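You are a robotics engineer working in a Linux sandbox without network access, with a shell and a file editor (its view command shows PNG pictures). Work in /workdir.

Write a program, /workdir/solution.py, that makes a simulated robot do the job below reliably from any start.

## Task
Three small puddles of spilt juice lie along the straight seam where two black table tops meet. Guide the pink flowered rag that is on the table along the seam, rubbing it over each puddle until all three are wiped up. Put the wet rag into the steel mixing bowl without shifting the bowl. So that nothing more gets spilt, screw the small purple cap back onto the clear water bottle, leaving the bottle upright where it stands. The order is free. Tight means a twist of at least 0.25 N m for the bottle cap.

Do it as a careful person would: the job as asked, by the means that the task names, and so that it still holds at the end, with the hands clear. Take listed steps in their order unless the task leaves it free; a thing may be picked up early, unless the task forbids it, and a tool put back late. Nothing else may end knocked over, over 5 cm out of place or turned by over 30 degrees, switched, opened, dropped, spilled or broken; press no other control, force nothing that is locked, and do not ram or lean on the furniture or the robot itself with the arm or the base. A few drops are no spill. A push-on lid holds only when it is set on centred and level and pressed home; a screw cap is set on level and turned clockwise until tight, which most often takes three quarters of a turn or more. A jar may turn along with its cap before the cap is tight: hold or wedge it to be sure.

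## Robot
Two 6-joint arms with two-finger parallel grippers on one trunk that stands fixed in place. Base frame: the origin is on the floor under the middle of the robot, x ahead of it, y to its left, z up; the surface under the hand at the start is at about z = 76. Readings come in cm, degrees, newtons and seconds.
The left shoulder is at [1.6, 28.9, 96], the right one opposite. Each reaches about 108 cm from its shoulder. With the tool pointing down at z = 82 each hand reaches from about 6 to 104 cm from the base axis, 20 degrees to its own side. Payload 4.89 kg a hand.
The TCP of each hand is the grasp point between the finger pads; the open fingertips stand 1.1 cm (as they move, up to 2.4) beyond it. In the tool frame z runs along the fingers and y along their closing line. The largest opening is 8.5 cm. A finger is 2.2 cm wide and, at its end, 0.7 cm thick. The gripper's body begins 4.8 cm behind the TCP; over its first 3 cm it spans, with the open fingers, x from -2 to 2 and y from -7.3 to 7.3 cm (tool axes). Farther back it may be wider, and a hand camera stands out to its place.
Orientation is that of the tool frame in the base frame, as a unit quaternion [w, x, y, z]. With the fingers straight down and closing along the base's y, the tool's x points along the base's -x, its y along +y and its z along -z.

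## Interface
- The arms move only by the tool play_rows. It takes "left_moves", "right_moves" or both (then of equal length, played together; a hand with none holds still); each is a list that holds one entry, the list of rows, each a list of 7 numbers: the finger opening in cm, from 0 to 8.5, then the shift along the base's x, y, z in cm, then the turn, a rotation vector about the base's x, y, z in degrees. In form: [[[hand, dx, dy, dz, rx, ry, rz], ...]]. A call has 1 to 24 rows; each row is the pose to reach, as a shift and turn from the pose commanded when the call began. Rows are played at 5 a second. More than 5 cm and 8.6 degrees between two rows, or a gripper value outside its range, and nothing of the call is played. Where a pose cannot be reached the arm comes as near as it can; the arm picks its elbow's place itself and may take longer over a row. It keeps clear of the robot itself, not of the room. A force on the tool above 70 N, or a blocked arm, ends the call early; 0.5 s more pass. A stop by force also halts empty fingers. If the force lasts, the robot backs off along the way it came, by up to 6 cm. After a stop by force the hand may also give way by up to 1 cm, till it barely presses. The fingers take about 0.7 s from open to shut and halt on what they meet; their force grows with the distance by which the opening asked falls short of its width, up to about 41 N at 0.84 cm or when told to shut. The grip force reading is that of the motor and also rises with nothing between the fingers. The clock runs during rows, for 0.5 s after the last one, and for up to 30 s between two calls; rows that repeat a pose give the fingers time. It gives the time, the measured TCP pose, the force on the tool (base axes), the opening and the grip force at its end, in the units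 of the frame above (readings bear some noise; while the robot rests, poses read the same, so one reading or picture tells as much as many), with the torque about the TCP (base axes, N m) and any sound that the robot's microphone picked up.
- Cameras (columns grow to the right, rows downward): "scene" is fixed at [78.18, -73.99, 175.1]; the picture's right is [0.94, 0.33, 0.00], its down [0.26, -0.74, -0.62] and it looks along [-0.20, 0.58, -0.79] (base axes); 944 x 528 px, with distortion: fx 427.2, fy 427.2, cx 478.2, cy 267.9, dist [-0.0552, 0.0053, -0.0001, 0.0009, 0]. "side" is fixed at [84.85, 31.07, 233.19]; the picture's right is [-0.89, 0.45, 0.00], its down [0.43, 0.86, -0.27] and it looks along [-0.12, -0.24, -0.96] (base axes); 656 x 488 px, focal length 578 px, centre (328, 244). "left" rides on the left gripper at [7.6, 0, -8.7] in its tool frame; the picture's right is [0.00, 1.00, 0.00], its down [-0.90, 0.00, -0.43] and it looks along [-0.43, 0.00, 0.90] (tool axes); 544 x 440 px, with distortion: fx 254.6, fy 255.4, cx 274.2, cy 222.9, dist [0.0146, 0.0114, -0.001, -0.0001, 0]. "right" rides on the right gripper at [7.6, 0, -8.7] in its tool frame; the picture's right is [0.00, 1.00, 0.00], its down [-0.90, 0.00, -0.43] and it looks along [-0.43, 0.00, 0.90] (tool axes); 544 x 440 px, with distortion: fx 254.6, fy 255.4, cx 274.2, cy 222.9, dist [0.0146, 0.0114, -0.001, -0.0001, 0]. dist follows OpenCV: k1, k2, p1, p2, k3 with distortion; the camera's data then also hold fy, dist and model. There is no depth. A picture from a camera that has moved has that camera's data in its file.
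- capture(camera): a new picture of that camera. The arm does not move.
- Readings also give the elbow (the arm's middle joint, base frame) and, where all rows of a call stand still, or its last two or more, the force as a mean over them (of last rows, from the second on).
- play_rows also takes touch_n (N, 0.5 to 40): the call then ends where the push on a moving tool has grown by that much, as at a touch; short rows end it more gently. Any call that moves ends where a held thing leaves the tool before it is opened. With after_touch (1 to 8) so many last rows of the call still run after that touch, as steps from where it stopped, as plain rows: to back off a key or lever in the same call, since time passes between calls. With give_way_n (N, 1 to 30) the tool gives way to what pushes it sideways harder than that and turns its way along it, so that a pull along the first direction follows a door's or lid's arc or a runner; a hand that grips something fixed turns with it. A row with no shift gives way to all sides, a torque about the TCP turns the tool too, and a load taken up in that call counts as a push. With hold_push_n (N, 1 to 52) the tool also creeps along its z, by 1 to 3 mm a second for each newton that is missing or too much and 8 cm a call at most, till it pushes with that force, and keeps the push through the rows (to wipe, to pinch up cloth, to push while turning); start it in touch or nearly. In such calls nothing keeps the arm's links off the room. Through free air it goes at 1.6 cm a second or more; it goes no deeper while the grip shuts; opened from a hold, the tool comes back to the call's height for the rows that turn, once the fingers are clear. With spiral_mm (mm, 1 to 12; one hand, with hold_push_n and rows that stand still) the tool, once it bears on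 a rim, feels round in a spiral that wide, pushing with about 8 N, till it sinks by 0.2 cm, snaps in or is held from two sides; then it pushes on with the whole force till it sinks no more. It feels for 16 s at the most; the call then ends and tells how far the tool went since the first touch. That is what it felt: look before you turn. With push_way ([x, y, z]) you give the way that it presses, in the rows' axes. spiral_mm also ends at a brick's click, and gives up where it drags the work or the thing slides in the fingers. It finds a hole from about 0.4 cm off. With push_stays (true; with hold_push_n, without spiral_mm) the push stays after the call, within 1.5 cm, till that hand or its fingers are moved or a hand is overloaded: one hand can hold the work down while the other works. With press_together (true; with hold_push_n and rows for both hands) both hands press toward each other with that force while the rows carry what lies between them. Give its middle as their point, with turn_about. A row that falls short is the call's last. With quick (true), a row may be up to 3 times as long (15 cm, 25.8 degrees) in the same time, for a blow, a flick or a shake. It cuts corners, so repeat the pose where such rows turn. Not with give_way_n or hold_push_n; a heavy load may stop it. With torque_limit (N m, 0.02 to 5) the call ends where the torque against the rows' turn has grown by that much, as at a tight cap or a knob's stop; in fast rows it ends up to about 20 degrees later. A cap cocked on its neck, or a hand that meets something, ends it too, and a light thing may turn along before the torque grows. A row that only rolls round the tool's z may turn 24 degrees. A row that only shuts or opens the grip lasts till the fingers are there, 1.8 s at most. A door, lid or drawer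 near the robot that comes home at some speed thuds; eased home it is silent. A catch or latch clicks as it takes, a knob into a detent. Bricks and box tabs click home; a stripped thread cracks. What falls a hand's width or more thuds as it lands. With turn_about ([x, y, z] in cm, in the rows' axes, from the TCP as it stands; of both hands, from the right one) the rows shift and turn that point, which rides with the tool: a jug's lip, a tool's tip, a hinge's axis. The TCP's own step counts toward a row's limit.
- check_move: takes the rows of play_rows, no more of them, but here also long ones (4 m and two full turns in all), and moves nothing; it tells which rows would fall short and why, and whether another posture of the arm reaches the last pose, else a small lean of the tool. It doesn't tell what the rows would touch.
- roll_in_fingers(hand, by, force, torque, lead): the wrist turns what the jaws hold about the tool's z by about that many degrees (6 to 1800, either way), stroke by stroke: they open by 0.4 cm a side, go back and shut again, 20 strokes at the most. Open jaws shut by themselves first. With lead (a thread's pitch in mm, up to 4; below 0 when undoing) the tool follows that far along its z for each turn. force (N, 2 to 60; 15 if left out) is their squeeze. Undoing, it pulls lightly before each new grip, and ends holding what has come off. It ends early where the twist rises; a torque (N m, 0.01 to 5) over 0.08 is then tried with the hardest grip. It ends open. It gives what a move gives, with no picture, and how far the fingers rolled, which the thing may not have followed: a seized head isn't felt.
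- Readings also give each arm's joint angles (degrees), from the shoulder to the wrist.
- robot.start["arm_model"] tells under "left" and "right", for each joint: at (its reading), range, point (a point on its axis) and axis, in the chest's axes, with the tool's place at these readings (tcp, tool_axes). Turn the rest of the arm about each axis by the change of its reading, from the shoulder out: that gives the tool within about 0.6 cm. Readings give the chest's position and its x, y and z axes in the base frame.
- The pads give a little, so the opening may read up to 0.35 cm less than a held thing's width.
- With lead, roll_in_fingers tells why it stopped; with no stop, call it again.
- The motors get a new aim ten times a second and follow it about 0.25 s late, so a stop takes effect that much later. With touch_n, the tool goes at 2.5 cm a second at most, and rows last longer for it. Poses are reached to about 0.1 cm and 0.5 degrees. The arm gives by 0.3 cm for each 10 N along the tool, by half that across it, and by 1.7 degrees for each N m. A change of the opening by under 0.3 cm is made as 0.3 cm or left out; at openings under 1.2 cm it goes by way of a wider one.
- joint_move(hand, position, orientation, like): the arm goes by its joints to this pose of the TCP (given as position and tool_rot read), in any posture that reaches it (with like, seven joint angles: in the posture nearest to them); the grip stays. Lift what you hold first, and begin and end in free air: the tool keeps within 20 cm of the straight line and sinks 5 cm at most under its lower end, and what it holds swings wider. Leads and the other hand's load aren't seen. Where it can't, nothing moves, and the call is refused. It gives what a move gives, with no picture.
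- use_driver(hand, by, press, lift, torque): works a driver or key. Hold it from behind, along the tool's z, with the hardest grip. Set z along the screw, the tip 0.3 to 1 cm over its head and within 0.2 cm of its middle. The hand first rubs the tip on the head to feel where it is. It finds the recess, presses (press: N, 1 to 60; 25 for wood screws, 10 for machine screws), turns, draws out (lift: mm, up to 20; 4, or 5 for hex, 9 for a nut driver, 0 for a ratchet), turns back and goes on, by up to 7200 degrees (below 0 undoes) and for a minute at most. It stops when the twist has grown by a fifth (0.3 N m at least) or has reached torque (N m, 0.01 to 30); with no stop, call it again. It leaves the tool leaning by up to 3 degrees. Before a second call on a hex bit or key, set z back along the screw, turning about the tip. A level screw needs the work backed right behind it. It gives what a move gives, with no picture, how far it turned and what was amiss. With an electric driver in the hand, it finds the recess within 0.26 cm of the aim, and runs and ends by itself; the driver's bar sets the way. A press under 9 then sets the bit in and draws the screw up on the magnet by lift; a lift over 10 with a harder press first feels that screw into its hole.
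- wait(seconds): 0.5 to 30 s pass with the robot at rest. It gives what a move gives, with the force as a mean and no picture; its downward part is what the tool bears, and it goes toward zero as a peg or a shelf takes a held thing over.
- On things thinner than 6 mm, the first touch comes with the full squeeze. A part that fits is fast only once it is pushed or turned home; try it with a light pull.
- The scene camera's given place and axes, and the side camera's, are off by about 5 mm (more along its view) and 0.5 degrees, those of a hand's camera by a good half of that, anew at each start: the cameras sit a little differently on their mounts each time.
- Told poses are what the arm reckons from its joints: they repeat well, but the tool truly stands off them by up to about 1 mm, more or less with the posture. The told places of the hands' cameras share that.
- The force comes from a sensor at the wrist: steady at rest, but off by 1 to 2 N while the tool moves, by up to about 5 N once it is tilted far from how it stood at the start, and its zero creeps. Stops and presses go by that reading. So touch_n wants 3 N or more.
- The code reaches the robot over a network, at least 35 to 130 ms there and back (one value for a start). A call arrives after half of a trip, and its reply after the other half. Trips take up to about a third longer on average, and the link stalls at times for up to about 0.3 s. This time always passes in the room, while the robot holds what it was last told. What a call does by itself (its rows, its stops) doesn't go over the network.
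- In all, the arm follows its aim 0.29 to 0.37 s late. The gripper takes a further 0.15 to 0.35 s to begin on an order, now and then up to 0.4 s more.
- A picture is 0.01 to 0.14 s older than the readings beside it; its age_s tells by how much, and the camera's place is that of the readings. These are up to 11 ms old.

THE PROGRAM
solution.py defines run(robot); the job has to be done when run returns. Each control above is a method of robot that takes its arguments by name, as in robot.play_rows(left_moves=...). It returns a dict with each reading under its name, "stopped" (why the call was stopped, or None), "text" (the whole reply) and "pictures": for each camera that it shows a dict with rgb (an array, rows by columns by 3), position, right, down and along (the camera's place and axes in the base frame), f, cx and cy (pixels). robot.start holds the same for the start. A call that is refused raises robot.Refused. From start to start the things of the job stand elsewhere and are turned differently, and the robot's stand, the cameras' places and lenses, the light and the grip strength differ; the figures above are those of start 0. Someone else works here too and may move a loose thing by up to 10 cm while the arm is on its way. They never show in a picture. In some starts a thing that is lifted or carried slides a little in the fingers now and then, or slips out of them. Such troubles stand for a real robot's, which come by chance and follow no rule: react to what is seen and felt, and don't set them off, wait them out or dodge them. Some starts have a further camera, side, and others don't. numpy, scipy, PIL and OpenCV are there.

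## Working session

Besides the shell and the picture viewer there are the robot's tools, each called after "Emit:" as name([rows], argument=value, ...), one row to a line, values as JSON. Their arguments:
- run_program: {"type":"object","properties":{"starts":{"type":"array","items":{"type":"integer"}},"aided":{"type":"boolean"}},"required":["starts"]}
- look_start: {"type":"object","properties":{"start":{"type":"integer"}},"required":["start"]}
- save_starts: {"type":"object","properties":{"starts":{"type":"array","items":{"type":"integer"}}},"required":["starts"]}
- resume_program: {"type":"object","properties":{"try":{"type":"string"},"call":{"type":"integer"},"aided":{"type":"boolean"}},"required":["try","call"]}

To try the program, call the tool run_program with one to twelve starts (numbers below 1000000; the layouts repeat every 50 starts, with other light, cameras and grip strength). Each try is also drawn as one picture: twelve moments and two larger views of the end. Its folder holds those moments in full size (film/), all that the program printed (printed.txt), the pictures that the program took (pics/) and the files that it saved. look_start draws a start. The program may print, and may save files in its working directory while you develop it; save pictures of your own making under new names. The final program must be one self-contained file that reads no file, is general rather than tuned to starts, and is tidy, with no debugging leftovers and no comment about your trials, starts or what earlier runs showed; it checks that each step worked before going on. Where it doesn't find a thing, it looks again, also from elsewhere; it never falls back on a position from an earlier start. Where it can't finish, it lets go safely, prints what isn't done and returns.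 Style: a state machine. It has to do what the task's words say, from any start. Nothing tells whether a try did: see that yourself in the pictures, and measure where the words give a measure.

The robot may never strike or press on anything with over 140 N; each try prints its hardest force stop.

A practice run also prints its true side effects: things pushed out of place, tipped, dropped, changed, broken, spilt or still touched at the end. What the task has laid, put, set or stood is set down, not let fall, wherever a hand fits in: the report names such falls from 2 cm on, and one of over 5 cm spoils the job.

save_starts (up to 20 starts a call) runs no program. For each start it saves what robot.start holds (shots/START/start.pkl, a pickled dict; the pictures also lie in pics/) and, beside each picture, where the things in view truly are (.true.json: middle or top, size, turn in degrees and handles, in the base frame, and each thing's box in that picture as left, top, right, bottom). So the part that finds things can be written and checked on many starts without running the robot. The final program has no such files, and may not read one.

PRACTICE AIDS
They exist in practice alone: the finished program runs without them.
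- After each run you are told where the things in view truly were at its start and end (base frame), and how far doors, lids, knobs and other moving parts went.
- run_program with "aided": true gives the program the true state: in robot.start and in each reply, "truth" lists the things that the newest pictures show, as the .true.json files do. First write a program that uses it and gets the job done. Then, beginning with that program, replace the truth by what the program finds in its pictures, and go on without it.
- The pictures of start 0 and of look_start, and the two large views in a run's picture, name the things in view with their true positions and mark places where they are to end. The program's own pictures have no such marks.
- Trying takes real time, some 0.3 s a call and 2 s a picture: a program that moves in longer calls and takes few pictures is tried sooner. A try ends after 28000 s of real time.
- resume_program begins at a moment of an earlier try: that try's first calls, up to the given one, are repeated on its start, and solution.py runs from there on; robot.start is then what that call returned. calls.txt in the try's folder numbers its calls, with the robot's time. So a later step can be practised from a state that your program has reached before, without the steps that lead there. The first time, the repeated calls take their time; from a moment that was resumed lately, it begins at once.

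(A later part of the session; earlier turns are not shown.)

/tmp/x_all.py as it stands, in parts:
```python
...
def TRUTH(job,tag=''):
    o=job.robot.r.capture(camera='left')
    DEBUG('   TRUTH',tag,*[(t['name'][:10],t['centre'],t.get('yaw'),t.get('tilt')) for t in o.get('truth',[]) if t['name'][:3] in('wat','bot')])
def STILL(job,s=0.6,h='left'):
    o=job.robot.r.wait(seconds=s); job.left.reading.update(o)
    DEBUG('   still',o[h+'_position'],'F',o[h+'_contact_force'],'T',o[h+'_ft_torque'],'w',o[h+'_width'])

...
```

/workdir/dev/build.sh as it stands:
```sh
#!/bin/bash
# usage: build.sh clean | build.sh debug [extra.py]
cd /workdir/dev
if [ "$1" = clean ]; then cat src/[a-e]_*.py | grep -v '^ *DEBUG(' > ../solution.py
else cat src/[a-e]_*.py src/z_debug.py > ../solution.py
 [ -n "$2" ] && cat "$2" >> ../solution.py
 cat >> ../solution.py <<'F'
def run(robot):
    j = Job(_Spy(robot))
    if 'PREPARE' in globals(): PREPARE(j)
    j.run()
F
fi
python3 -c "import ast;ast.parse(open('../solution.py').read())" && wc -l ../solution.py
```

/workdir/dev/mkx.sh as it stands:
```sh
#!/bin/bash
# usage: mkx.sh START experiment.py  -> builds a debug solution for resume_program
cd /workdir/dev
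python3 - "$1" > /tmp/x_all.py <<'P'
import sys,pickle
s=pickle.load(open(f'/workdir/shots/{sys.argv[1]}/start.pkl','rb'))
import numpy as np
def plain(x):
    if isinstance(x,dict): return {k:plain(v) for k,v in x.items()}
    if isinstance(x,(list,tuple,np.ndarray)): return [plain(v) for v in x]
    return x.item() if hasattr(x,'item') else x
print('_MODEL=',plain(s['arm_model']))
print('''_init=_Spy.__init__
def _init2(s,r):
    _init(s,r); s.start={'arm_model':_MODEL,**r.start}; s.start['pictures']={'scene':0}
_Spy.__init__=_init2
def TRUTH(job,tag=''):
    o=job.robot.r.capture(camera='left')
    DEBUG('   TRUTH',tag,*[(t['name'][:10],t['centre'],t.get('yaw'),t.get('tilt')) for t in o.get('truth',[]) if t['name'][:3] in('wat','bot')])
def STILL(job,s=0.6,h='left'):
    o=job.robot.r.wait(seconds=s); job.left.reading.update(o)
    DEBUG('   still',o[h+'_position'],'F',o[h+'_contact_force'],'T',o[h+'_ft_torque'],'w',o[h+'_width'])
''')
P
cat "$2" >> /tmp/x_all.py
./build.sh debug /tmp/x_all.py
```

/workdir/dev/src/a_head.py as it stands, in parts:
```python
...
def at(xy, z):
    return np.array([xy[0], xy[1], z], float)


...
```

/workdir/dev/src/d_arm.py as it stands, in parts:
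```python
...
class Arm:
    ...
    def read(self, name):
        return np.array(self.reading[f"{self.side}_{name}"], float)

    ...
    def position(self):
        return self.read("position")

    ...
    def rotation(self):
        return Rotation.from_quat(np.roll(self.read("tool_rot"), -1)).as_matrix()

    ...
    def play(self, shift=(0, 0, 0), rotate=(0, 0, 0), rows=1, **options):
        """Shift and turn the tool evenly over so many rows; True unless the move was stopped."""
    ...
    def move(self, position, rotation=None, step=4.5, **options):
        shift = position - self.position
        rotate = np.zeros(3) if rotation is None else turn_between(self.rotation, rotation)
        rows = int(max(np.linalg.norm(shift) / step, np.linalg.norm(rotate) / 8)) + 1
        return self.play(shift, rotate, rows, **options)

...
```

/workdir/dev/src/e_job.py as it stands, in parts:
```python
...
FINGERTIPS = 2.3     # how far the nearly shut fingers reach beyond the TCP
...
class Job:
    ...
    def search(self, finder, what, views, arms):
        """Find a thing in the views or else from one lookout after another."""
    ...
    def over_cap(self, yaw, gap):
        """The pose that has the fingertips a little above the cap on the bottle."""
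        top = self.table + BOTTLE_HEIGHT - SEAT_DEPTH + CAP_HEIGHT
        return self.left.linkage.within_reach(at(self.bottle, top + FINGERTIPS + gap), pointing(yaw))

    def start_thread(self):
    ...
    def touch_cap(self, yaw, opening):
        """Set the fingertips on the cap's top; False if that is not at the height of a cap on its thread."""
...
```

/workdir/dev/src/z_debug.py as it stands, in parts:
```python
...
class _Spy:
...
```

```bash
cd /workdir/dev; cat > x_e2.py <<'F'
_play=_Spy.play_rows
def _run(self):
    arm=self.left
    self.table=76.04; self.bottle=np.array([92.194,36.033]); self.mouth=np.array([.022,0,2.131])
    def spy(s,**k):
        o=_play(s,**k)
        TRUTH(self)
        return o
    _Spy.play_rows=spy
    arm.opening=0
    self.start_thread()
    STILL(self,2);TRUTH(self)
Job.run=_run
F
./mkx.sh 31 x_e2.py; for s in 0 3 6 8 11 12 15 18 26 38 49; do echo "## $s"; grep -A5 "===== start_thread" ../runs/015_start$s/log.txt | tail -4 | sed -e "s/{.*}//" | cut -c1-200; done
```

```text
1213 ../solution.py
## 0
[77] 115.6 l 16x[0.0, 0.0, 0.0, 0.0, 0.0, 0.0, -80.0]  -> [87.26, 36.13, 100.81] yaw 49.9 lean [0.3, 0.4] F [-0.9, 1.0, 11.5] T [-0.01, 0.26, 0.03] w 3.04 g 40.5 
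[78] 117.5 l 6x[0.0, 0.0, 0.0, 0.0, 0.0, 0.0, 0.0]  -> [87.25, 36.13, 100.82] yaw 49.8 lean [0.2, 0.4] F [-0.4, 0.8, 2.3] T [-0.05, 0.15, 0.0] w 3.04 g 40.7 
[79] 119.4 l 4x[3.8, 0.0, 0.0, 0.0, 0.0, 0.0, 0.0]  -> [87.31, 36.12, 100.73] yaw 49.8 lean [0.2, 0.4] F [0.6, 0.4, -0.3] T [-0.07, 0.09, -0.01] w 3.85 g 0.1 
[80] 120.3 l 1x[3.8, -0.11, -0.01, 2.18, -0.35, 0.22, -0.0]  -> [87.19, 36.1, 102.93] yaw 49.8 lean [-0.1, -0.3] F [0.6, 0.5, -1.2] T [-0.08, 0.07, -0.02] w 3.85 g 0.0 
## 3
[69] 96.3 l 16x[0.0, 0.0, 0.0, 0.0, 0.0, 0.0, -80.0]  -> [82.27, 36.24, 101.11] yaw 50.4 lean [0.1, -0.3] F [1.4, -0.8, 8.6] T [0.09, 0.31, 0.03] w 3.07 g 21.7 
[70] 98.2 l 6x[0.0, 0.0, 0.0, 0.0, 0.0, 0.0, 0.0]  -> [82.23, 36.25, 101.13] yaw 50.4 lean [-0.1, -0.4] F [1.0, -0.8, 0.6] T [0.13, 0.2, 0.0] w 3.07 g 21.4 
[71] 100.1 l 4x[3.8, 0.0, 0.0, 0.0, 0.0, 0.0, 0.0]  -> [82.33, 36.2, 101.14] yaw 50.4 lean [-0.1, -0.4] F [0.8, -0.8, -0.4] T [0.11, 0.1, -0.01] w 3.8 g 0.0 
[72] 101.0 l 1x[3.8, -0.06, -0.03, 1.77, 0.41, -0.06, -0.0]  -> [82.23, 36.22, 102.82] yaw 50.6 lean [0.1, 0.2] F [1.4, -0.7, -0.5] T [0.1, 0.19, -0.01] w 3.8 g 0.0 
## 6
[104] 143.9 l 16x[0.0, 0.0, 0.0, 0.0, 0.0, 0.0, -80.0]  -> [91.99, 41.06, 101.04] yaw 50.6 lean [0.3, 0.3] F [0.6, 0.5, 10.6] T [0.04, 0.17, 0.02] w 3.05 g 39.5 
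[105] 145.9 l 6x[0.0, 0.0, 0.0, 0.0, 0.0, 0.0, 0.0]  -> [92.0, 41.02, 101.05] yaw 50.3 lean [0.1, 0.3] F [0.5, 0.4, 2.6] T [0.05, 0.1, -0.01] w 3.05 g 39.4 
[106] 147.8 l 4x[3.8, 0.0, 0.0, 0.0, 0.0, 0.0, 0.0]  -> [92.02, 41.01, 101.03] yaw 50.3 lean [-0.1, 0.2] F [-0.3, 0.0, 0.1] T [-0.01, -0.03, 0.0] w 3.84 g 0.0 
[107] 148.8 l 1x[3.8, -0.0, 0.1, 1.9, -0.21, -0.1, -0.0]  -> [91.99, 41.11, 102.87] yaw 50.3 lean [0.2, -0.2] F [-0.1, -0.3, -0.5] T [0.03, -0.01, -0.02] w 3.84 g 0.1 
## 8
[142] 172.0 l 16x[0.0, 0.0, 0.0, 0.0, 0.0, 0.0, -80.0]  -> [92.0, 45.87, 100.79] yaw 50.4 lean [0.4, -0.1] F [1.3, -2.5, 12.0] T [0.16, -0.09, 0.03] w 3.0 g 29.8 
[143] 174.0 l 6x[0.0, 0.0, 0.0, 0.0, 0.0, 0.0, 0.0]  -> [92.02, 45.95, 100.77] yaw 50.3 lean [-0.1, -0.0] F [0.7, -1.7, 1.5] T [0.15, -0.04, -0.01] w 3.0 g 30.0 
[144] 175.8 l 4x[3.8, 0.0, 0.0, 0.0, 0.0, 0.0, 0.0]  -> [91.93, 45.87, 100.67] yaw 50.3 lean [-0.1, -0.2] F [0.2, -0.4, -0.1] T [0.08, 0.04, 0.01] w 3.85 g 0.1 
[145] 176.8 l 1x[3.8, 0.08, 0.11, 2.31, 0.15, -0.06, -0.0]  -> [92.1, 46.05, 102.94] yaw 50.3 lean [-0.1, -0.0] F [0.0, -0.5, -0.1] T [0.07, 0.01, -0.01] w 3.85 g 0.0 
## 11
[69] 96.4 l 16x[0.0, 0.0, 0.0, 0.0, 0.0, 0.0, -80.0]  -> [87.08, 36.02, 101.1] yaw 50.1 lean [0.1, 0.3] F [0.2, -0.5, 10.3] T [0.07, -0.04, 0.03] w 3.13 g 27.5 
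[70] 98.3 l 6x[0.0, 0.0, 0.0, 0.0, 0.0, 0.0, 0.0]  -> [87.1, 36.01, 101.11] yaw 50.1 lean [-0.0, 0.4] F [0.7, -0.3, 1.6] T [0.0, 0.0, 0.01] w 3.13 g 27.5 
[71] 100.1 l 4x[3.8, 0.0, 0.0, 0.0, 0.0, 0.0, 0.0]  -> [87.08, 36.01, 100.99] yaw 50.1 lean [-0.0, 0.4] F [-0.4, -0.4, -0.4] T [0.07, -0.07, 0.01] w 3.8 g 0.1 
[72] 101.1 l 1x[3.8, 0.02, 0.12, 1.91, -0.36, -0.04, -0.0]  -> [87.0, 36.15, 102.95] yaw 50.1 lean [-0.1, -0.0] F [-0.5, -0.5, -1.1] T [0.06, -0.07, 0.01] w 3.8 g 0.1 
## 12
[68] 100.1 l 16x[0.0, 0.0, 0.0, 0.0, 0.0, 0.0, -80.0]  -> [92.17, 41.2, 101.17] yaw 50.3 lean [0.0, 0.0] F [-0.8, 0.4, 12.6] T [0.05, -0.04, 0.01] w 3.04 g 34.2 
[69] 102.0 l 6x[0.0, 0.0, 0.0, 0.0, 0.0, 0.0, 0.0]  -> [92.24, 41.19, 101.19] yaw 50.2 lean [-0.3, 0.0] F [-0.9, 0.1, 0.6] T [0.06, -0.11, 0.0] w 3.04 g 35.2 
[70] 103.8 l 4x[3.8, 0.0, 0.0, 0.0, 0.0, 0.0, 0.0]  -> [92.24, 41.18, 101.08] yaw 50.2 lean [-0.3, 0.0] F [-0.5, 0.0, 0.2] T [0.05, -0.07, 0.02] w 3.84 g 0.1 
[71] 105.0 l 1x[3.8, -0.02, -0.02, 1.87, -0.01, -0.26, 0.0]  -> [92.2, 41.16, 103.0] yaw 50.2 lean [0.2, 0.1] F [-0.5, -0.2, -0.5] T [0.06, -0.08, -0.02] w 3.84 g 0.0 
## 15
[151] 205.6 l 16x[0.0, 0.0, 0.0, 0.0, 0.0, 0.0, -80.0]  -> [92.13, 41.05, 101.12] yaw 50.3 lean [0.2, -0.3] F [0.6, 0.8, 11.1] T [0.01, -0.08, 0.02] w 3.08 g 43.2 
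[152] 207.6 l 6x[0.0, 0.0, 0.0, 0.0, 0.0, 0.0, 0.0]  -> [92.1, 41.03, 101.12] yaw 50.2 lean [-0.1, -0.4] F [-0.5, 0.3, 0.2] T [-0.04, -0.08, 0.0] w 3.08 g 43.9 
[153] 209.4 l 4x[3.8, 0.0, 0.0, 0.0, 0.0, 0.0, 0.0]  -> [92.1, 41.03, 101.12] yaw 50.2 lean [-0.1, -0.4] F [-0.3, 0.5, 0.2] T [-0.06, -0.05, 0.0] w 3.85 g 0.2 
[154] 210.3 l 1x[3.8, 0.02, 0.01, 1.8, 0.41, -0.06, -0.0]  -> [92.13, 41.04, 102.84] yaw 50.2 lean [0.4, 0.3] F [-0.2, 0.5, 0.0] T [-0.06, -0.02, 0.0] w 3.85 g 0.1 
## 18
[86] 122.8 l 16x[0.0, 0.0, 0.0, 0.0, 0.0, 0.0, -80.0]  -> [87.09, 46.06, 101.14] yaw 50.1 lean [0.5, -0.2] F [-0.2, 0.7, 9.6] T [0.08, 0.11, -0.01] w 3.13 g 24.0 
[87] 124.7 l 6x[0.0, 0.0, 0.0, 0.0, 0.0, 0.0, 0.0]  -> [87.06, 46.1, 101.14] yaw 49.9 lean [0.4, -0.3] F [0.4, 0.4, 3.3] T [0.04, 0.06, -0.03] w 3.13 g 24.3 
[88] 126.6 l 4x[3.8, 0.0, 0.0, 0.0, 0.0, 0.0, 0.0]  -> [87.11, 45.97, 101.07] yaw 49.9 lean [0.4, -0.3] F [0.2, 0.2, 0.3] T [-0.03, 0.04, -0.02] w 3.82 g 0.1 
[89] 127.6 l 1x[3.8, -0.04, 0.05, 1.88, 0.32, 0.4, 0.0]  -> [87.05, 46.12, 102.82] yaw 49.9 lean [-0.2, -0.2] F [0.8, 0.6, -0.6] T [-0.1, 0.13, -0.02] w 3.82 g 0.1 
## 26
[161] 205.7 l 16x[0.0, 0.0, 0.0, 0.0, 0.0, 0.0, -80.0]  -> [86.95, 36.01, 100.71] yaw 50.1 lean [0.3, -0.0] F [-0.1, -0.4, 10.6] T [0.06, 0.15, 0.03] w 3.04 g 26.6 
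[162] 207.6 l 6x[0.0, 0.0, 0.0, 0.0, 0.0, 0.0, 0.0]  -> [86.91, 36.01, 100.72] yaw 50.1 lean [0.0, -0.1] F [-0.3, -1.1, 0.5] T [0.12, 0.04, 0.01] w 3.04 g 27.1 
[163] 209.3 l 4x[3.8, 0.0, 0.0, 0.0, 0.0, 0.0, 0.0]  -> [86.91, 36.01, 100.73] yaw 50.1 lean [0.0, -0.1] F [-0.2, -0.7, 0.1] T [0.1, 0.0, 0.0] w 3.84 g 0.1 
[164] 210.2 l 1x[3.8, 0.13, 0.1, 2.21, 0.1, 0.05, -0.0]  -> [87.07, 36.08, 102.86] yaw 50.1 lean [0.0, -0.1] F [-0.4, -0.6, -0.4] T [0.1, -0.03, -0.02] w 3.84 g 0.2 
## 38
[85] 107.0 l 16x[0.0, 0.0, 0.0, 0.0, 0.0, 0.0, -80.0]  -> [87.07, 46.08, 101.16] yaw 50.1 lean [0.4, -0.1] F [-0.1, -0.1, 8.2] T [-0.02, 0.02, 0.03] w 3.04 g 19.9 
[86] 108.9 l 6x[0.0, 0.0, 0.0, 0.0, 0.0, 0.0, 0.0]  -> [87.07, 46.05, 101.17] yaw 50.1 lean [0.3, -0.0] F [0.3, -0.2, 2.9] T [-0.03, -0.01, 0.01] w 3.04 g 19.4 
[87] 110.8 l 4x[3.8, 0.0, 0.0, 0.0, 0.0, 0.0, 0.0]  -> [87.06, 46.05, 101.1] yaw 50.1 lean [0.1, 0.3] F [0.3, 0.2, 0.3] T [-0.04, 0.05, 0.01] w 3.8 g 0.1 
[88] 111.8 l 1x[3.8, -0.01, 0.04, 1.81, -0.3, 0.11, -0.0]  -> [86.99, 46.05, 102.89] yaw 50.1 lean [-0.1, -0.4] F [0.3, 0.1, -0.3] T [-0.05, 0.04, 0.01] w 3.8 g 0.1 
## 49
[101] 128.6 l 16x[0.0, 0.0, 0.0, 0.0, 0.0, 0.0, -80.0]  -> [87.32, 46.11, 101.82] yaw 50.3 lean [0.6, 0.1] F [-0.4, 1.3, 8.0] T [-0.07, 0.02, 0.04] w 3.12 g 21.3 
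[102] 130.5 l 6x[0.0, 0.0, 0.0, 0.0, 0.0, 0.0, 0.0]  -> [87.35, 46.14, 101.82] yaw 50.2 lean [0.3, 0.1] F [-0.2, 0.8, 2.2] T [-0.04, -0.04, 0.01] w 3.12 g 21.6 
[103] 132.4 l 4x[3.8, 0.0, 0.0, 0.0, 0.0, 0.0, 0.0]  -> [87.35, 46.14, 101.74] yaw 50.2 lean [0.3, 0.1] F [-0.4, 0.5, -0.1] T [-0.07, -0.07, 0.0] w 3.8 g 0.1 
[104] 133.4 l 1x[3.8, -0.07, -0.09, 1.83, -0.15, 0.31, 0.0]  -> [87.27, 46.02, 103.57] yaw 50.2 lean [-0.1, -0.2] F [-0.1, 0.4, -0.5] T [-0.05, -0.03, -0.02] w 3.8 g 0.0 
```

Emit:
resume_program(try="015_start31", call=106, aided=true)

```text
start 31: the program ran to its end; ended at 161 s after 12 calls; force stops 0; side effects: none; picture: runs/017_start31/film.png
truly, at the start (base frame, cm): spare flowered rag middle [96.3, -47.1, 76.7], its own corners [[97.7, -32.9, 76.1], [90.5, -47.9, 76.2], [94.2, -60.9, 76.2], [99.5, -45.6, 78.5]], 41% lying open; steel mixing bowl middle [62.1, -14.4, 82.2], turned -13.0 degrees; water bottle middle [92.2, 36.1, 87.8], turned 38.0 degrees; bucket lid middle [60.6, 45.3, 103.8], turned 90.0 degrees; bottle cap middle [62.0, 17.0, 76.7], turned 90.0 degrees; red bucket middle [60.6, 45.3, 88.8], turned 90.0 degrees
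truly, at the end (base frame, cm): spare flowered rag middle [96.3, -47.1, 76.7], its own corners [[97.7, -32.9, 76.1], [90.5, -47.9, 76.2], [94.2, -60.9, 76.2], [99.5, -45.6, 78.5]], 41% lying open; steel mixing bowl middle [62.1, -14.4, 82.2], turned -13.0 degrees; water bottle middle [92.2, 36.1, 87.8], turned 36.0 degrees; bottle cap middle [92.2, 36.1, 99.4], turned 180.0 degrees; carton lid middle [91.9, 54.6, 103.3], turned to -0.0 degrees (shut 0.0, open 115.0); decorating set carton middle [91.9, 54.8, 98.5], turned 90.0 degrees; berry filling pail lid middle [80.3, 55.2, 93.6], turned 82.0 degrees; glaze pail middle [99.2, 54.5, 84.6], turned 32.0 degrees; berry filling pail middle [80.3, 55.2, 84.6], turned 82.0 degrees; bucket lid middle [60.6, 45.3, 103.8], turned 90.0 degrees; birthday candle pack middle [81.7, 15.9, 76.9], turned 90.0 degrees; red bucket middle [60.6, 45.3, 88.8], turned 90.0 degrees; torn wrapper middle [87.1, 6.4, 76.0], its own corners [[89.1, 2.7, 76.0], [87.9, 10.4, 76.0], [85.1, 10.0, 76.1], [86.3, 2.3, 76.0]], 100% lying open; rear old tape scrap middle [99.5, -0.5, 79.0], turned 34.0 degrees
truly, parts that move: carton lid turns from 0 (shut) to 115 (open) degrees: -0 at the start, -0 to -0 on the way, -0 at the end
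```

```bash
cd /workdir/runs; sed -e "s/{.*}//" 017_start31/log.txt | cut -c1-220
```

```text
===== start_thread
[1] 150.0 l 8x[0.0, 0.0, 0.0, 0.0, 0.0, 0.0, 0.0]  -> [92.15, 36.02, 100.85] yaw 130.0 lean [0.3, 0.0] F [-0.5, 0.7, 11.0] T [0.02, -0.03, 0.02] w 3.05 g 25.6 
   TRUTH  ('water bott', [92.1, 36.1, 87.8], 38.0, 0) ('bottle cap', [92.1, 36.0, 99.4], -100.0, 0)
[2] 153.9 l 16x[0.0, 0.0, 0.0, 0.0, 0.0, 0.0, -80.0]  -> [92.17, 36.01, 100.76] yaw 50.3 lean [0.1, 0.0] F [-1.1, 0.7, 10.3] T [0.05, 0.05, 0.02] w 3.05 g 25.9 
   TRUTH  ('water bott', [92.2, 36.1, 87.8], 37.0, 0) ('bottle cap', [92.2, 36.0, 99.4], -180.0, 0)
[3] 155.8 l 6x[0.0, 0.0, 0.0, 0.0, 0.0, 0.0, 0.0]  -> [92.22, 36.06, 100.76] yaw 50.2 lean [-0.1, -0.0] F [0.2, 0.3, 0.9] T [-0.03, 0.17, 0.0] w 3.05 g 25.9 
   TRUTH  ('water bott', [92.2, 36.1, 87.8], 37.0, 0) ('bottle cap', [92.2, 36.1, 99.4], -180.0, 0)
[4] 157.7 l 4x[3.8, 0.0, 0.0, 0.0, 0.0, 0.0, 0.0]  -> [92.23, 36.06, 100.66] yaw 50.1 lean [-0.1, -0.0] F [-0.5, 0.3, 0.0] T [-0.03, -0.07, 0.0] w 3.84 g 0.1 
   TRUTH  ('water bott', [92.2, 36.1, 87.8], 36.0, 0) ('bottle cap', [92.2, 36.1, 99.4], 180.0, 0)
[5] 158.6 l 1x[3.8, -0.04, -0.03, 2.23, -0.02, -1.1, 0.0]  -> [92.16, 35.98, 102.91] yaw 50.1 lean [0.9, -0.2] F [0.4, -0.3, 0.0] T [0.05, 0.06, -0.02] w 3.84 g 0.0 
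   TRUTH  ('water bott', [92.2, 36.1, 87.8], 36.0, 0) ('bottle cap', [92.2, 36.1, 99.4], 180.0, 0)
   still [92.17, 35.98, 102.92] F [0.2, -0.5, 0.0] T [0.07, 0.02, -0.01] w 3.84
   TRUTH  ('water bott', [92.2, 36.1, 87.8], 36.0, 0) ('bottle cap', [92.2, 36.1, 99.4], 180.0, 0)
```

```bash
cd /workdir/dev; cat > x_e3.py <<'F'
def _run(self):
    TRUTH(self)
Job.run=_run
F
./mkx.sh 31 x_e3.py
```

```text
1203 ../solution.py
```

Emit:
resume_program(try="015_start31", call=109, aided=true)

```text
start 31: the program ran to its end; ended at 156 s after 1 calls; force stops 0; side effects: bottle/cap is still touched; picture: runs/018_start31/film.png
truly, at the start (base frame, cm): spare flowered rag middle [96.3, -47.1, 76.7], its own corners [[97.7, -32.9, 76.1], [90.5, -47.9, 76.2], [94.2, -60.9, 76.2], [99.5, -45.6, 78.5]], 41% lying open; steel mixing bowl middle [62.1, -14.4, 82.2], turned -13.0 degrees; water bottle middle [92.2, 36.1, 87.8], turned 38.0 degrees; bucket lid middle [60.6, 45.3, 103.8], turned 90.0 degrees; bottle cap middle [62.0, 17.0, 76.7], turned 90.0 degrees; red bucket middle [60.6, 45.3, 88.8], turned 90.0 degrees
truly, at the end (base frame, cm): spare flowered rag middle [96.3, -47.1, 76.7], its own corners [[97.7, -32.9, 76.1], [90.5, -47.9, 76.2], [94.2, -60.9, 76.2], [99.5, -45.6, 78.5]], 41% lying open; steel mixing bowl middle [62.1, -14.4, 82.2], turned -13.0 degrees; water bottle middle [92.2, 36.1, 87.8], turned 37.0 degrees; bottle cap middle [92.2, 36.1, 99.4], turned 180.0 degrees; carton lid middle [91.9, 54.6, 103.3], turned to -0.0 degrees (shut 0.0, open 115.0); decorating set carton middle [91.9, 54.8, 98.5], turned 90.0 degrees; berry filling pail lid middle [80.3, 55.2, 93.6], turned 82.0 degrees; glaze pail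 middle [99.2, 54.5, 84.6], turned 32.0 degrees; berry filling pail middle [80.3, 55.2, 84.6], turned 82.0 degrees; bucket lid middle [60.6, 45.3, 103.8], turned 90.0 degrees; birthday candle pack middle [81.7, 15.9, 76.9], turned 90.0 degrees; red bucket middle [60.6, 45.3, 88.8], turned 90.0 degrees; torn wrapper middle [87.1, 6.4, 76.0], its own corners [[89.1, 2.7, 76.0], [87.9, 10.4, 76.0], [85.1, 10.0, 76.1], [86.3, 2.3, 76.0]], 100% lying open; rear old tape scrap middle [99.5, -0.5, 79.0], turned 34.0 degrees; tape dispenser middle [106.9, 0.0, 81.1], turned 124.0 degrees
truly, parts that move: carton lid turns from 0 (shut) to 115 (open) degrees: -0 at the start, -0 to -0 on the way, -0 at the end
```

Emit:
resume_program(try="015_start31", call=110, aided=true)

```text
start 31: the program ran to its end; ended at 158 s after 1 calls; force stops 0; side effects: bottle/cap is still touched; picture: runs/019_start31/film.png
truly, at the start (base frame, cm): spare flowered rag middle [96.3, -47.1, 76.7], its own corners [[97.7, -32.9, 76.1], [90.5, -47.9, 76.2], [94.2, -60.9, 76.2], [99.5, -45.6, 78.5]], 41% lying open; steel mixing bowl middle [62.1, -14.4, 82.2], turned -13.0 degrees; water bottle middle [92.2, 36.1, 87.8], turned 38.0 degrees; bucket lid middle [60.6, 45.3, 103.8], turned 90.0 degrees; bottle cap middle [62.0, 17.0, 76.7], turned 90.0 degrees; red bucket middle [60.6, 45.3, 88.8], turned 90.0 degrees
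truly, at the end (base frame, cm): spare flowered rag middle [96.3, -47.1, 76.7], its own corners [[97.7, -32.9, 76.1], [90.5, -47.9, 76.2], [94.2, -60.9, 76.2], [99.5, -45.6, 78.5]], 41% lying open; steel mixing bowl middle [62.1, -14.4, 82.2], turned -13.0 degrees; water bottle middle [91.9, 36.4, 87.8], turned 37.0 degrees; bottle cap middle [92.0, 36.3, 99.4], turned -180.0 degrees; carton lid middle [91.9, 54.6, 103.3], turned to -0.0 degrees (shut 0.0, open 115.0); decorating set carton middle [91.9, 54.8, 98.5], turned 90.0 degrees; berry filling pail lid middle [80.3, 55.2, 93.6], turned 82.0 degrees; glaze pail middle [99.2, 54.5, 84.6], turned 32.0 degrees; berry filling pail middle [80.3, 55.2, 84.6], turned 82.0 degrees; bucket lid middle [60.6, 45.3, 103.8], turned 90.0 degrees; birthday candle pack middle [81.7, 15.9, 76.9], turned 90.0 degrees; red bucket middle [60.6, 45.3, 88.8], turned 90.0 degrees; torn wrapper middle [87.1, 6.4, 76.0], its own corners [[89.1, 2.7, 76.0], [87.9, 10.4, 76.0], [85.1, 10.0, 76.1], [86.3, 2.3, 76.0]], 100% lying open; rear old tape scrap middle [99.5, -0.5, 79.0], turned 34.0 degrees; tape dispenser middle [106.9, 0.0, 81.1], turned 124.0 degrees
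truly, parts that move: carton lid turns from 0 (shut) to 115 (open) degrees: -0 at the start, -0 to -0 on the way, -0 at the end
```

```bash
cd /workdir/runs; cat > /tmp/rel.py <<'F'
import re,sys,ast,glob
for d in sys.argv[1:]:
    L=open(d+'/log.txt').read().split('\n')
    def tr(l):
        b=re.search(r"'water bottle', (\[[^]]*\]), ([-\d.]+)",l); c=re.search(r"'bottle cap', (\[[^]]*\]), ([-\d.]+)",l)
        return (float(b[2]),float(c[2]),b[1]) if b and c else None
    i=[k for k,l in enumerate(L) if 'start_thread' in l]
    if not i: continue
    i=i[-1]
    a=[tr(l) for l in L[:i] if tr(l)][-1]; e=[tr(l) for l in L[i:] if tr(l)]
    if not e: continue
    e=e[-1]
    rel=((a[1]-a[0])-(e[1]-e[0]))%360
    print(d,'rel',rel,'bottle',a[0]-e[0],a[2],e[2],[l[:60] for l in L if l.startswith('twists')],[l[9:14] for l in L if l.startswith('run down')][-1])
F
python3 /tmp/rel.py 015_start*
```

```text
015_start0 rel 258.0 bottle 8.0 [87.1, 36.2, 87.8] [87.3, 36.2, 87.8] ['twists [0.22 0.28 0.29 0.3  0.33]'] 250.8
015_start11 rel 257.0 bottle 17.0 [87.2, 36.1, 87.8] [87.1, 36.1, 87.8] ['twists [0.23 0.28 0.28 0.28 0.25 0.26 0.22]', 'twists [0.25 0.31]'] 250.7
015_start12 rel 257.0 bottle 9.0 [92.2, 41.2, 87.8] [92.3, 41.2, 87.8] ['twists [0.2  0.26 0.29 0.28 0.29 0.28 0.27]'] 249.8
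015_start15 rel 258.0 bottle 20.0 [92.2, 41.1, 87.8] [92.0, 41.0, 87.8] ['twists [0.22 0.26 0.25 0.25 0.24 0.23 0.25]', 'twists [0.23 0.29 0.31]'] 251.8
015_start18 rel 258.0 bottle 45.0 [87.0, 46.1, 87.8] [87.5, 46.3, 87.8] ['twists [0.15 0.2  0.24 0.26 0.24 0.25 0.18]', 'twists [0.27 0.29 0.28 0.24 0.26 0.28 0.25]'] 254.2
015_start26 rel 258.0 bottle 6.0 [87.1, 36.0, 87.8] [87.1, 36.1, 87.8] ['twists [0.23 0.27 0.31]'] 251.4
015_start3 rel 259.0 bottle 11.0 [82.3, 36.1, 87.8] [82.3, 36.0, 87.8] ['twists [0.18 0.27 0.3  0.3  0.24 0.3  0.29]'] 249.6
015_start31 rel 253.0 bottle 64.0 [92.2, 36.1, 87.8] [90.7, 39.3, 87.8] ['twists [0.1  0.14 0.14 0.13 0.13 0.14 0.1 ]', 'twists [0.19 0.16 0.16 0.17 0.16 0.19 0.17]', 'twists [0.06 0.1  0.13 0.16 0.13 0.18 0.1 ]'] 250.1
015_start38 rel 257.0 bottle 31.0 [87.0, 46.2, 87.8] [87.5, 46.0, 87.8] ['twists [0.2  0.24 0.26 0.27 0.26 0.26 0.22]', 'twists [0.31]'] 264.6Traceback (most recent call last):
  File "/tmp/rel.py", line 14, in <module>
    print(d,'rel',rel,'bottle',a[0]-e[0],a[2],e[2],[l[:60] for l in L if l.startswith('twists')],[l[9:14] for l in L if l.startswith('run down')][-1])
                                                                                                 ~~~~~~~~~~~~~~~~~~~~~~~~~~~~~~~~~~~~~~~~~~~~~~~~^^^^
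IndexError: list index out of range
```

```bash
cd /workdir/runs; grep -n -B3 -A4 "===== tighten" 015_start18/log.txt | head -9 | cut -c1-200; grep -B1 "===== start_thread" 015_start18/log.txt; grep -E "^axis" 015_start18/log.txt; awk '/===== shift_cap/{f=1} /===== take_cap/{exit} f' 015_start18/log.txt | sed -e "s/('spare flower[^)]*)//" | cut -c1-250 | head -24
```

```text
155-run down 254.2565959419915 0.02
156-[107] 167.1 l 6x[1.5, 0.0, 0.0, 0.0, 0.28, -0.4, -0.0] {'hold_push_n': 3, 'turn_about': [0, 0, -2.3]} -> [87.16, 46.03, 102.33] yaw 125.7 lean [0.4, 0.7] F [0.8, 0.1, 2.5] T [-0.02, 0.25, -0.02] w
157-[108] 168.4 l 3x[1.5, -0.09, -0.01, 0.62, -0.71, 0.37, 0.0]  -> [87.05, 46.09, 102.78] yaw 125.7 lean [-0.0, -0.3] F [0.5, 0.5, -0.4] T [-0.08, 0.08, -0.03] w 1.51 g 0.1 
158:===== tighten
159-[109] 170.4 l 4x[0.0, 0.0, 0.0, 0.0, 0.0, 0.0, 0.0]  -> [87.05, 46.09, 102.79] yaw 125.7 lean [-0.0, -0.3] F [0.4, 0.7, -0.5] T [-0.11, 0.07, -0.03] w 0.0 g 18.8 
160-[110] 171.3 l 1x[0.0, 0.02, -0.07, 0.11, 0.26, -0.02, -5.74]  -> [87.02, 46.04, 102.95] yaw 120.0 lean [0.1, -0.1] F [0.5, 1.1, 0.4] T [-0.16, 0.11, -0.02] w 0.0 g 18.2 
161-[111] 173.6 l 9x[0.0, 0.0, 0.0, -1.2, 0.0, 0.0, 0.0] {'touch_n': 3} -> [87.0, 46.02, 102.29] yaw 120.1 lean [0.1, -0.1] F [0.8, 0.7, 1.3] T [-0.1, 0.13, -0.03] w 0.0 g 14.3 STOP stopped in row 8 (
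162-top -0.2099999999999994
--
peck [ 0.02 -0.03] [-0.023 -0.012 -0.848] True
===== start_thread
axis [87.089 46.032 -0.208 -0.253] [ 0.01   0.026 -0.012 -0.021  0.034 -0.016 -0.033  0.011] [0.015 0.    2.488] 76.1
===== shift_cap
shift right [57.822 26.797] 135.0 [75. 17.]
routes [np.float64(11.7)]
[12] 14.8 l 12x[8.5, -50.34, 9.47, 11.89, 3.56, 2.42, -89.96]  -> [37.95, 41.94, 123.99] yaw 0.1 lean [0.5, -0.2] F [0.0, 0.0, -0.4] T [0.01, 0.03, -0.03] w 8.53 g 0.2 
routes [np.float64(13.2)]
[13] 19.1 r 17x[5.2, 19.87, 68.8, -21.01, -0.13, 0.06, 135.0]  -> [57.85, 26.77, 102.94] yaw 135.3 lean [0.1, -0.1] F [0.1, -0.1, 0.1] T [0.04, 0.0, 0.01] w 5.26 g 0.1 
[14] capture right  ('steel mixing', [51.9, 3.0, 82.2], -97.0, 0) ('water bottle', [87.2, 46.1, 87.8], 38.0, 0) ('bottle cap', [57.0, 27.0, 76.7], 90.0, 0)
[15] capture scene  ('steel mixing', [51.9, 3.0, 82.2], -97.0, 0) ('water bottle', [87.2, 46.1, 87.8], 38.0, 0) ('bottle cap', [57.0, 27.0, 76.7], 90.0, 0)
===== find_cap
[16] capture left  ('steel mixing', [51.9, 3.0, 82.2], -97.0, 0) ('water bottle', [87.2, 46.1, 87.8], 38.0, 0) ('bottle cap', [57.0, 27.0, 76.7], 90.0, 0)
[17] capture right  ('steel mixing', [51.9, 3.0, 82.2], -97.0, 0) ('water bottle', [87.2, 46.1, 87.8], 38.0, 0) ('bottle cap', [57.0, 27.0, 76.7], 90.0, 0)
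[18] capture scene  ('steel mixing', [51.9, 3.0, 82.2], -97.0, 0) ('water bottle', [87.2, 46.1, 87.8], 38.0, 0) ('bottle cap', [57.0, 27.0, 76.7], 90.0, 0)
[19] capture side  ('steel mixing', [51.9, 3.0, 82.2], -97.0, 0) ('water bottle', [87.2, 46.1, 87.8], 38.0, 0) ('bottle cap', [57.0, 27.0, 76.7], 90.0, 0)
===== shift_cap
shift right [57.337 27.013] 15.000000000000002 [79.  5.]
routes [np.float64(18.7)]
routes [np.float64(7.0)]
[20] 25.8 r 16x[5.2, -0.51, 0.24, 0.06, 0.16, -0.12, -120.33]  -> [57.38, 27.03, 103.05] yaw 14.8 lean [-0.1, -0.2] F [-0.5, -0.3, 0.0] T [0.02, -0.07, 0.02] w 5.18 g 0.0 
[21] capture right  ('steel mixing', [51.9, 3.0, 82.2], -97.0, 0) ('water bottle', [87.2, 46.1, 87.8], 38.0, 0) ('bottle cap', [57.0, 27.0, 76.7], 90.0, 0)
[22] capture scene  ('steel mixing', [51.9, 3.0, 82.2], -97.0, 0) ('water bottle', [87.2, 46.1, 87.8], 38.0, 0) ('bottle cap', [57.0, 27.0, 76.7], 90.0, 0)
routes [np.float64(6.8)]
[23] 27.9 r 5x[5.2, -0.04, -0.02, -19.05, 0.24, -0.08, 0.18]  -> [57.37, 27.01, 84.06] yaw 14.8 lean [0.1, 0.1] F [0.1, -0.3, -0.2] T [0.01, 0.0, 0.02] w 5.26 g 0.0 
[24] capture right  ('steel mixing', [51.9, 3.0, 82.2], -97.0, 0) ('water bottle', [87.2, 46.1, 87.8], 38.0, 0) ('bottle cap', [57.0, 27.0, 76.7], 90.0, 0)
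[25] 29.0 r 1x[5.2, -0.43, 0.09, -3.66, -0.13, 0.1, 0.18]  -> [56.83, 27.08, 80.4] yaw 14.9 lean [0.1, 0.1] F [-0.2, 0.2, 0.5] T [-0.03, -0.05, 0.01] w 5.26 g 0.0 
```

```bash
cd /workdir/dev; cat > x_e4.py <<'F'
def _run(self):
    arm=self.left
    self.table=76.1; self.bottle=np.array([87.066,46.02])
    TRUTH(self)
    for opening,force,lim in ((0,50,.30),(0,60,.36),(0,64,.42)):
        self.touch_cap(120,opening)
        for k in range(6):
            missing=force-arm.read('contact_force')[2]
            if missing<2: break
            lean=np.degrees(np.cross(arm.rotation[:,2],[0,0,-1]))
            shift=at(self.bottle-(arm.position+FINGERTIPS*arm.rotation[:,2])[:2],-0.025*min(missing,20))
            arm.play(shift,lean,rows=3,turn_about=[0,0,-FINGERTIPS])
        STILL(self);TRUTH(self)
        arm.play(rotate=(0,0,-15),rows=15,torque_limit=lim)
        STILL(self);TRUTH(self)
        clear=self.over_cap(arm.yaw,.45)
        for _ in range(6):
            if arm.position[2] < clear[0][2] - 0.2:
                arm.move(*clear, step=0.3)
        TRUTH(self)
Job.run=_run
F
./mkx.sh 18 x_e4.py
```

```text
1221 ../solution.py
```

Emit:
resume_program(try="015_start18", call=108, aided=true)

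```text
start 18: the program ran to its end; ended at 254 s after 63 calls; force stops 0; side effects: none; picture: runs/020_start18/film.png
truly, at the start (base frame, cm): spare flowered rag middle [91.3, -37.1, 76.7], its own corners [[92.7, -22.9, 76.1], [85.5, -37.9, 76.2], [89.2, -50.9, 76.2], [94.5, -35.6, 78.5]], 41% lying open; steel mixing bowl middle [51.9, 3.0, 82.2], turned -97.0 degrees; water bottle middle [87.2, 46.1, 87.8], turned 38.0 degrees; bucket lid middle [55.6, 55.3, 103.8], turned 90.0 degrees; bottle cap middle [57.0, 27.0, 76.7], turned 90.0 degrees; red bucket middle [55.6, 55.3, 88.8], turned 90.0 degrees
truly, at the end (base frame, cm): spare flowered rag middle [91.3, -37.1, 76.7], its own corners [[92.7, -22.9, 76.1], [85.5, -37.9, 76.2], [89.2, -50.9, 76.2], [94.5, -35.6, 78.5]], 41% lying open; steel mixing bowl middle [51.9, 3.0, 82.2], turned -97.0 degrees; water bottle middle [87.1, 46.2, 87.8], turned 18.0 degrees; bottle cap middle [87.1, 46.2, 99.2], turned -159.0 degrees; carton lid middle [86.9, 64.6, 103.3], turned to -0.0 degrees (shut 0.0, open 115.0); decorating set carton middle [86.9, 64.8, 98.5], turned 90.0 degrees; glaze pail lid middle [94.2, 64.5, 93.6], turned 32.0 degrees; berry filling pail lid middle [75.3, 65.2, 93.6], turned 82.0 degrees; glaze pail middle [94.2, 64.5, 84.6], turned 32.0 degrees; glaze pail handle middle [95.6, 70.0, 88.2], turned to -0.0 degrees (shut 0.0, open 236.0); berry filling pail middle [75.3, 65.2, 84.6], turned 82.0 degrees; bucket lid middle [55.6, 55.3, 103.8], turned 90.0 degrees; birthday candle pack middle [76.7, 25.8, 76.9], turned 90.0 degrees; red bucket middle [55.6, 55.3, 88.8], turned 90.0 degrees; torn wrapper middle [82.1, 16.3, 76.0], its own corners [[84.1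, 12.7, 76.0], [82.9, 20.4, 76.0], [80.1, 20.0, 76.1], [81.3, 12.3, 76.0]], 100% lying open
truly, parts that move: carton lid turns from 0 (shut) to 115 (open) degrees: -0 at the start, -0 to -0 on the way, -0 at the end; glaze pail handle turns from 0 (shut) to 236 (open) degrees: -0 at the start, -0 to -0 on the way, -0 at the end
```

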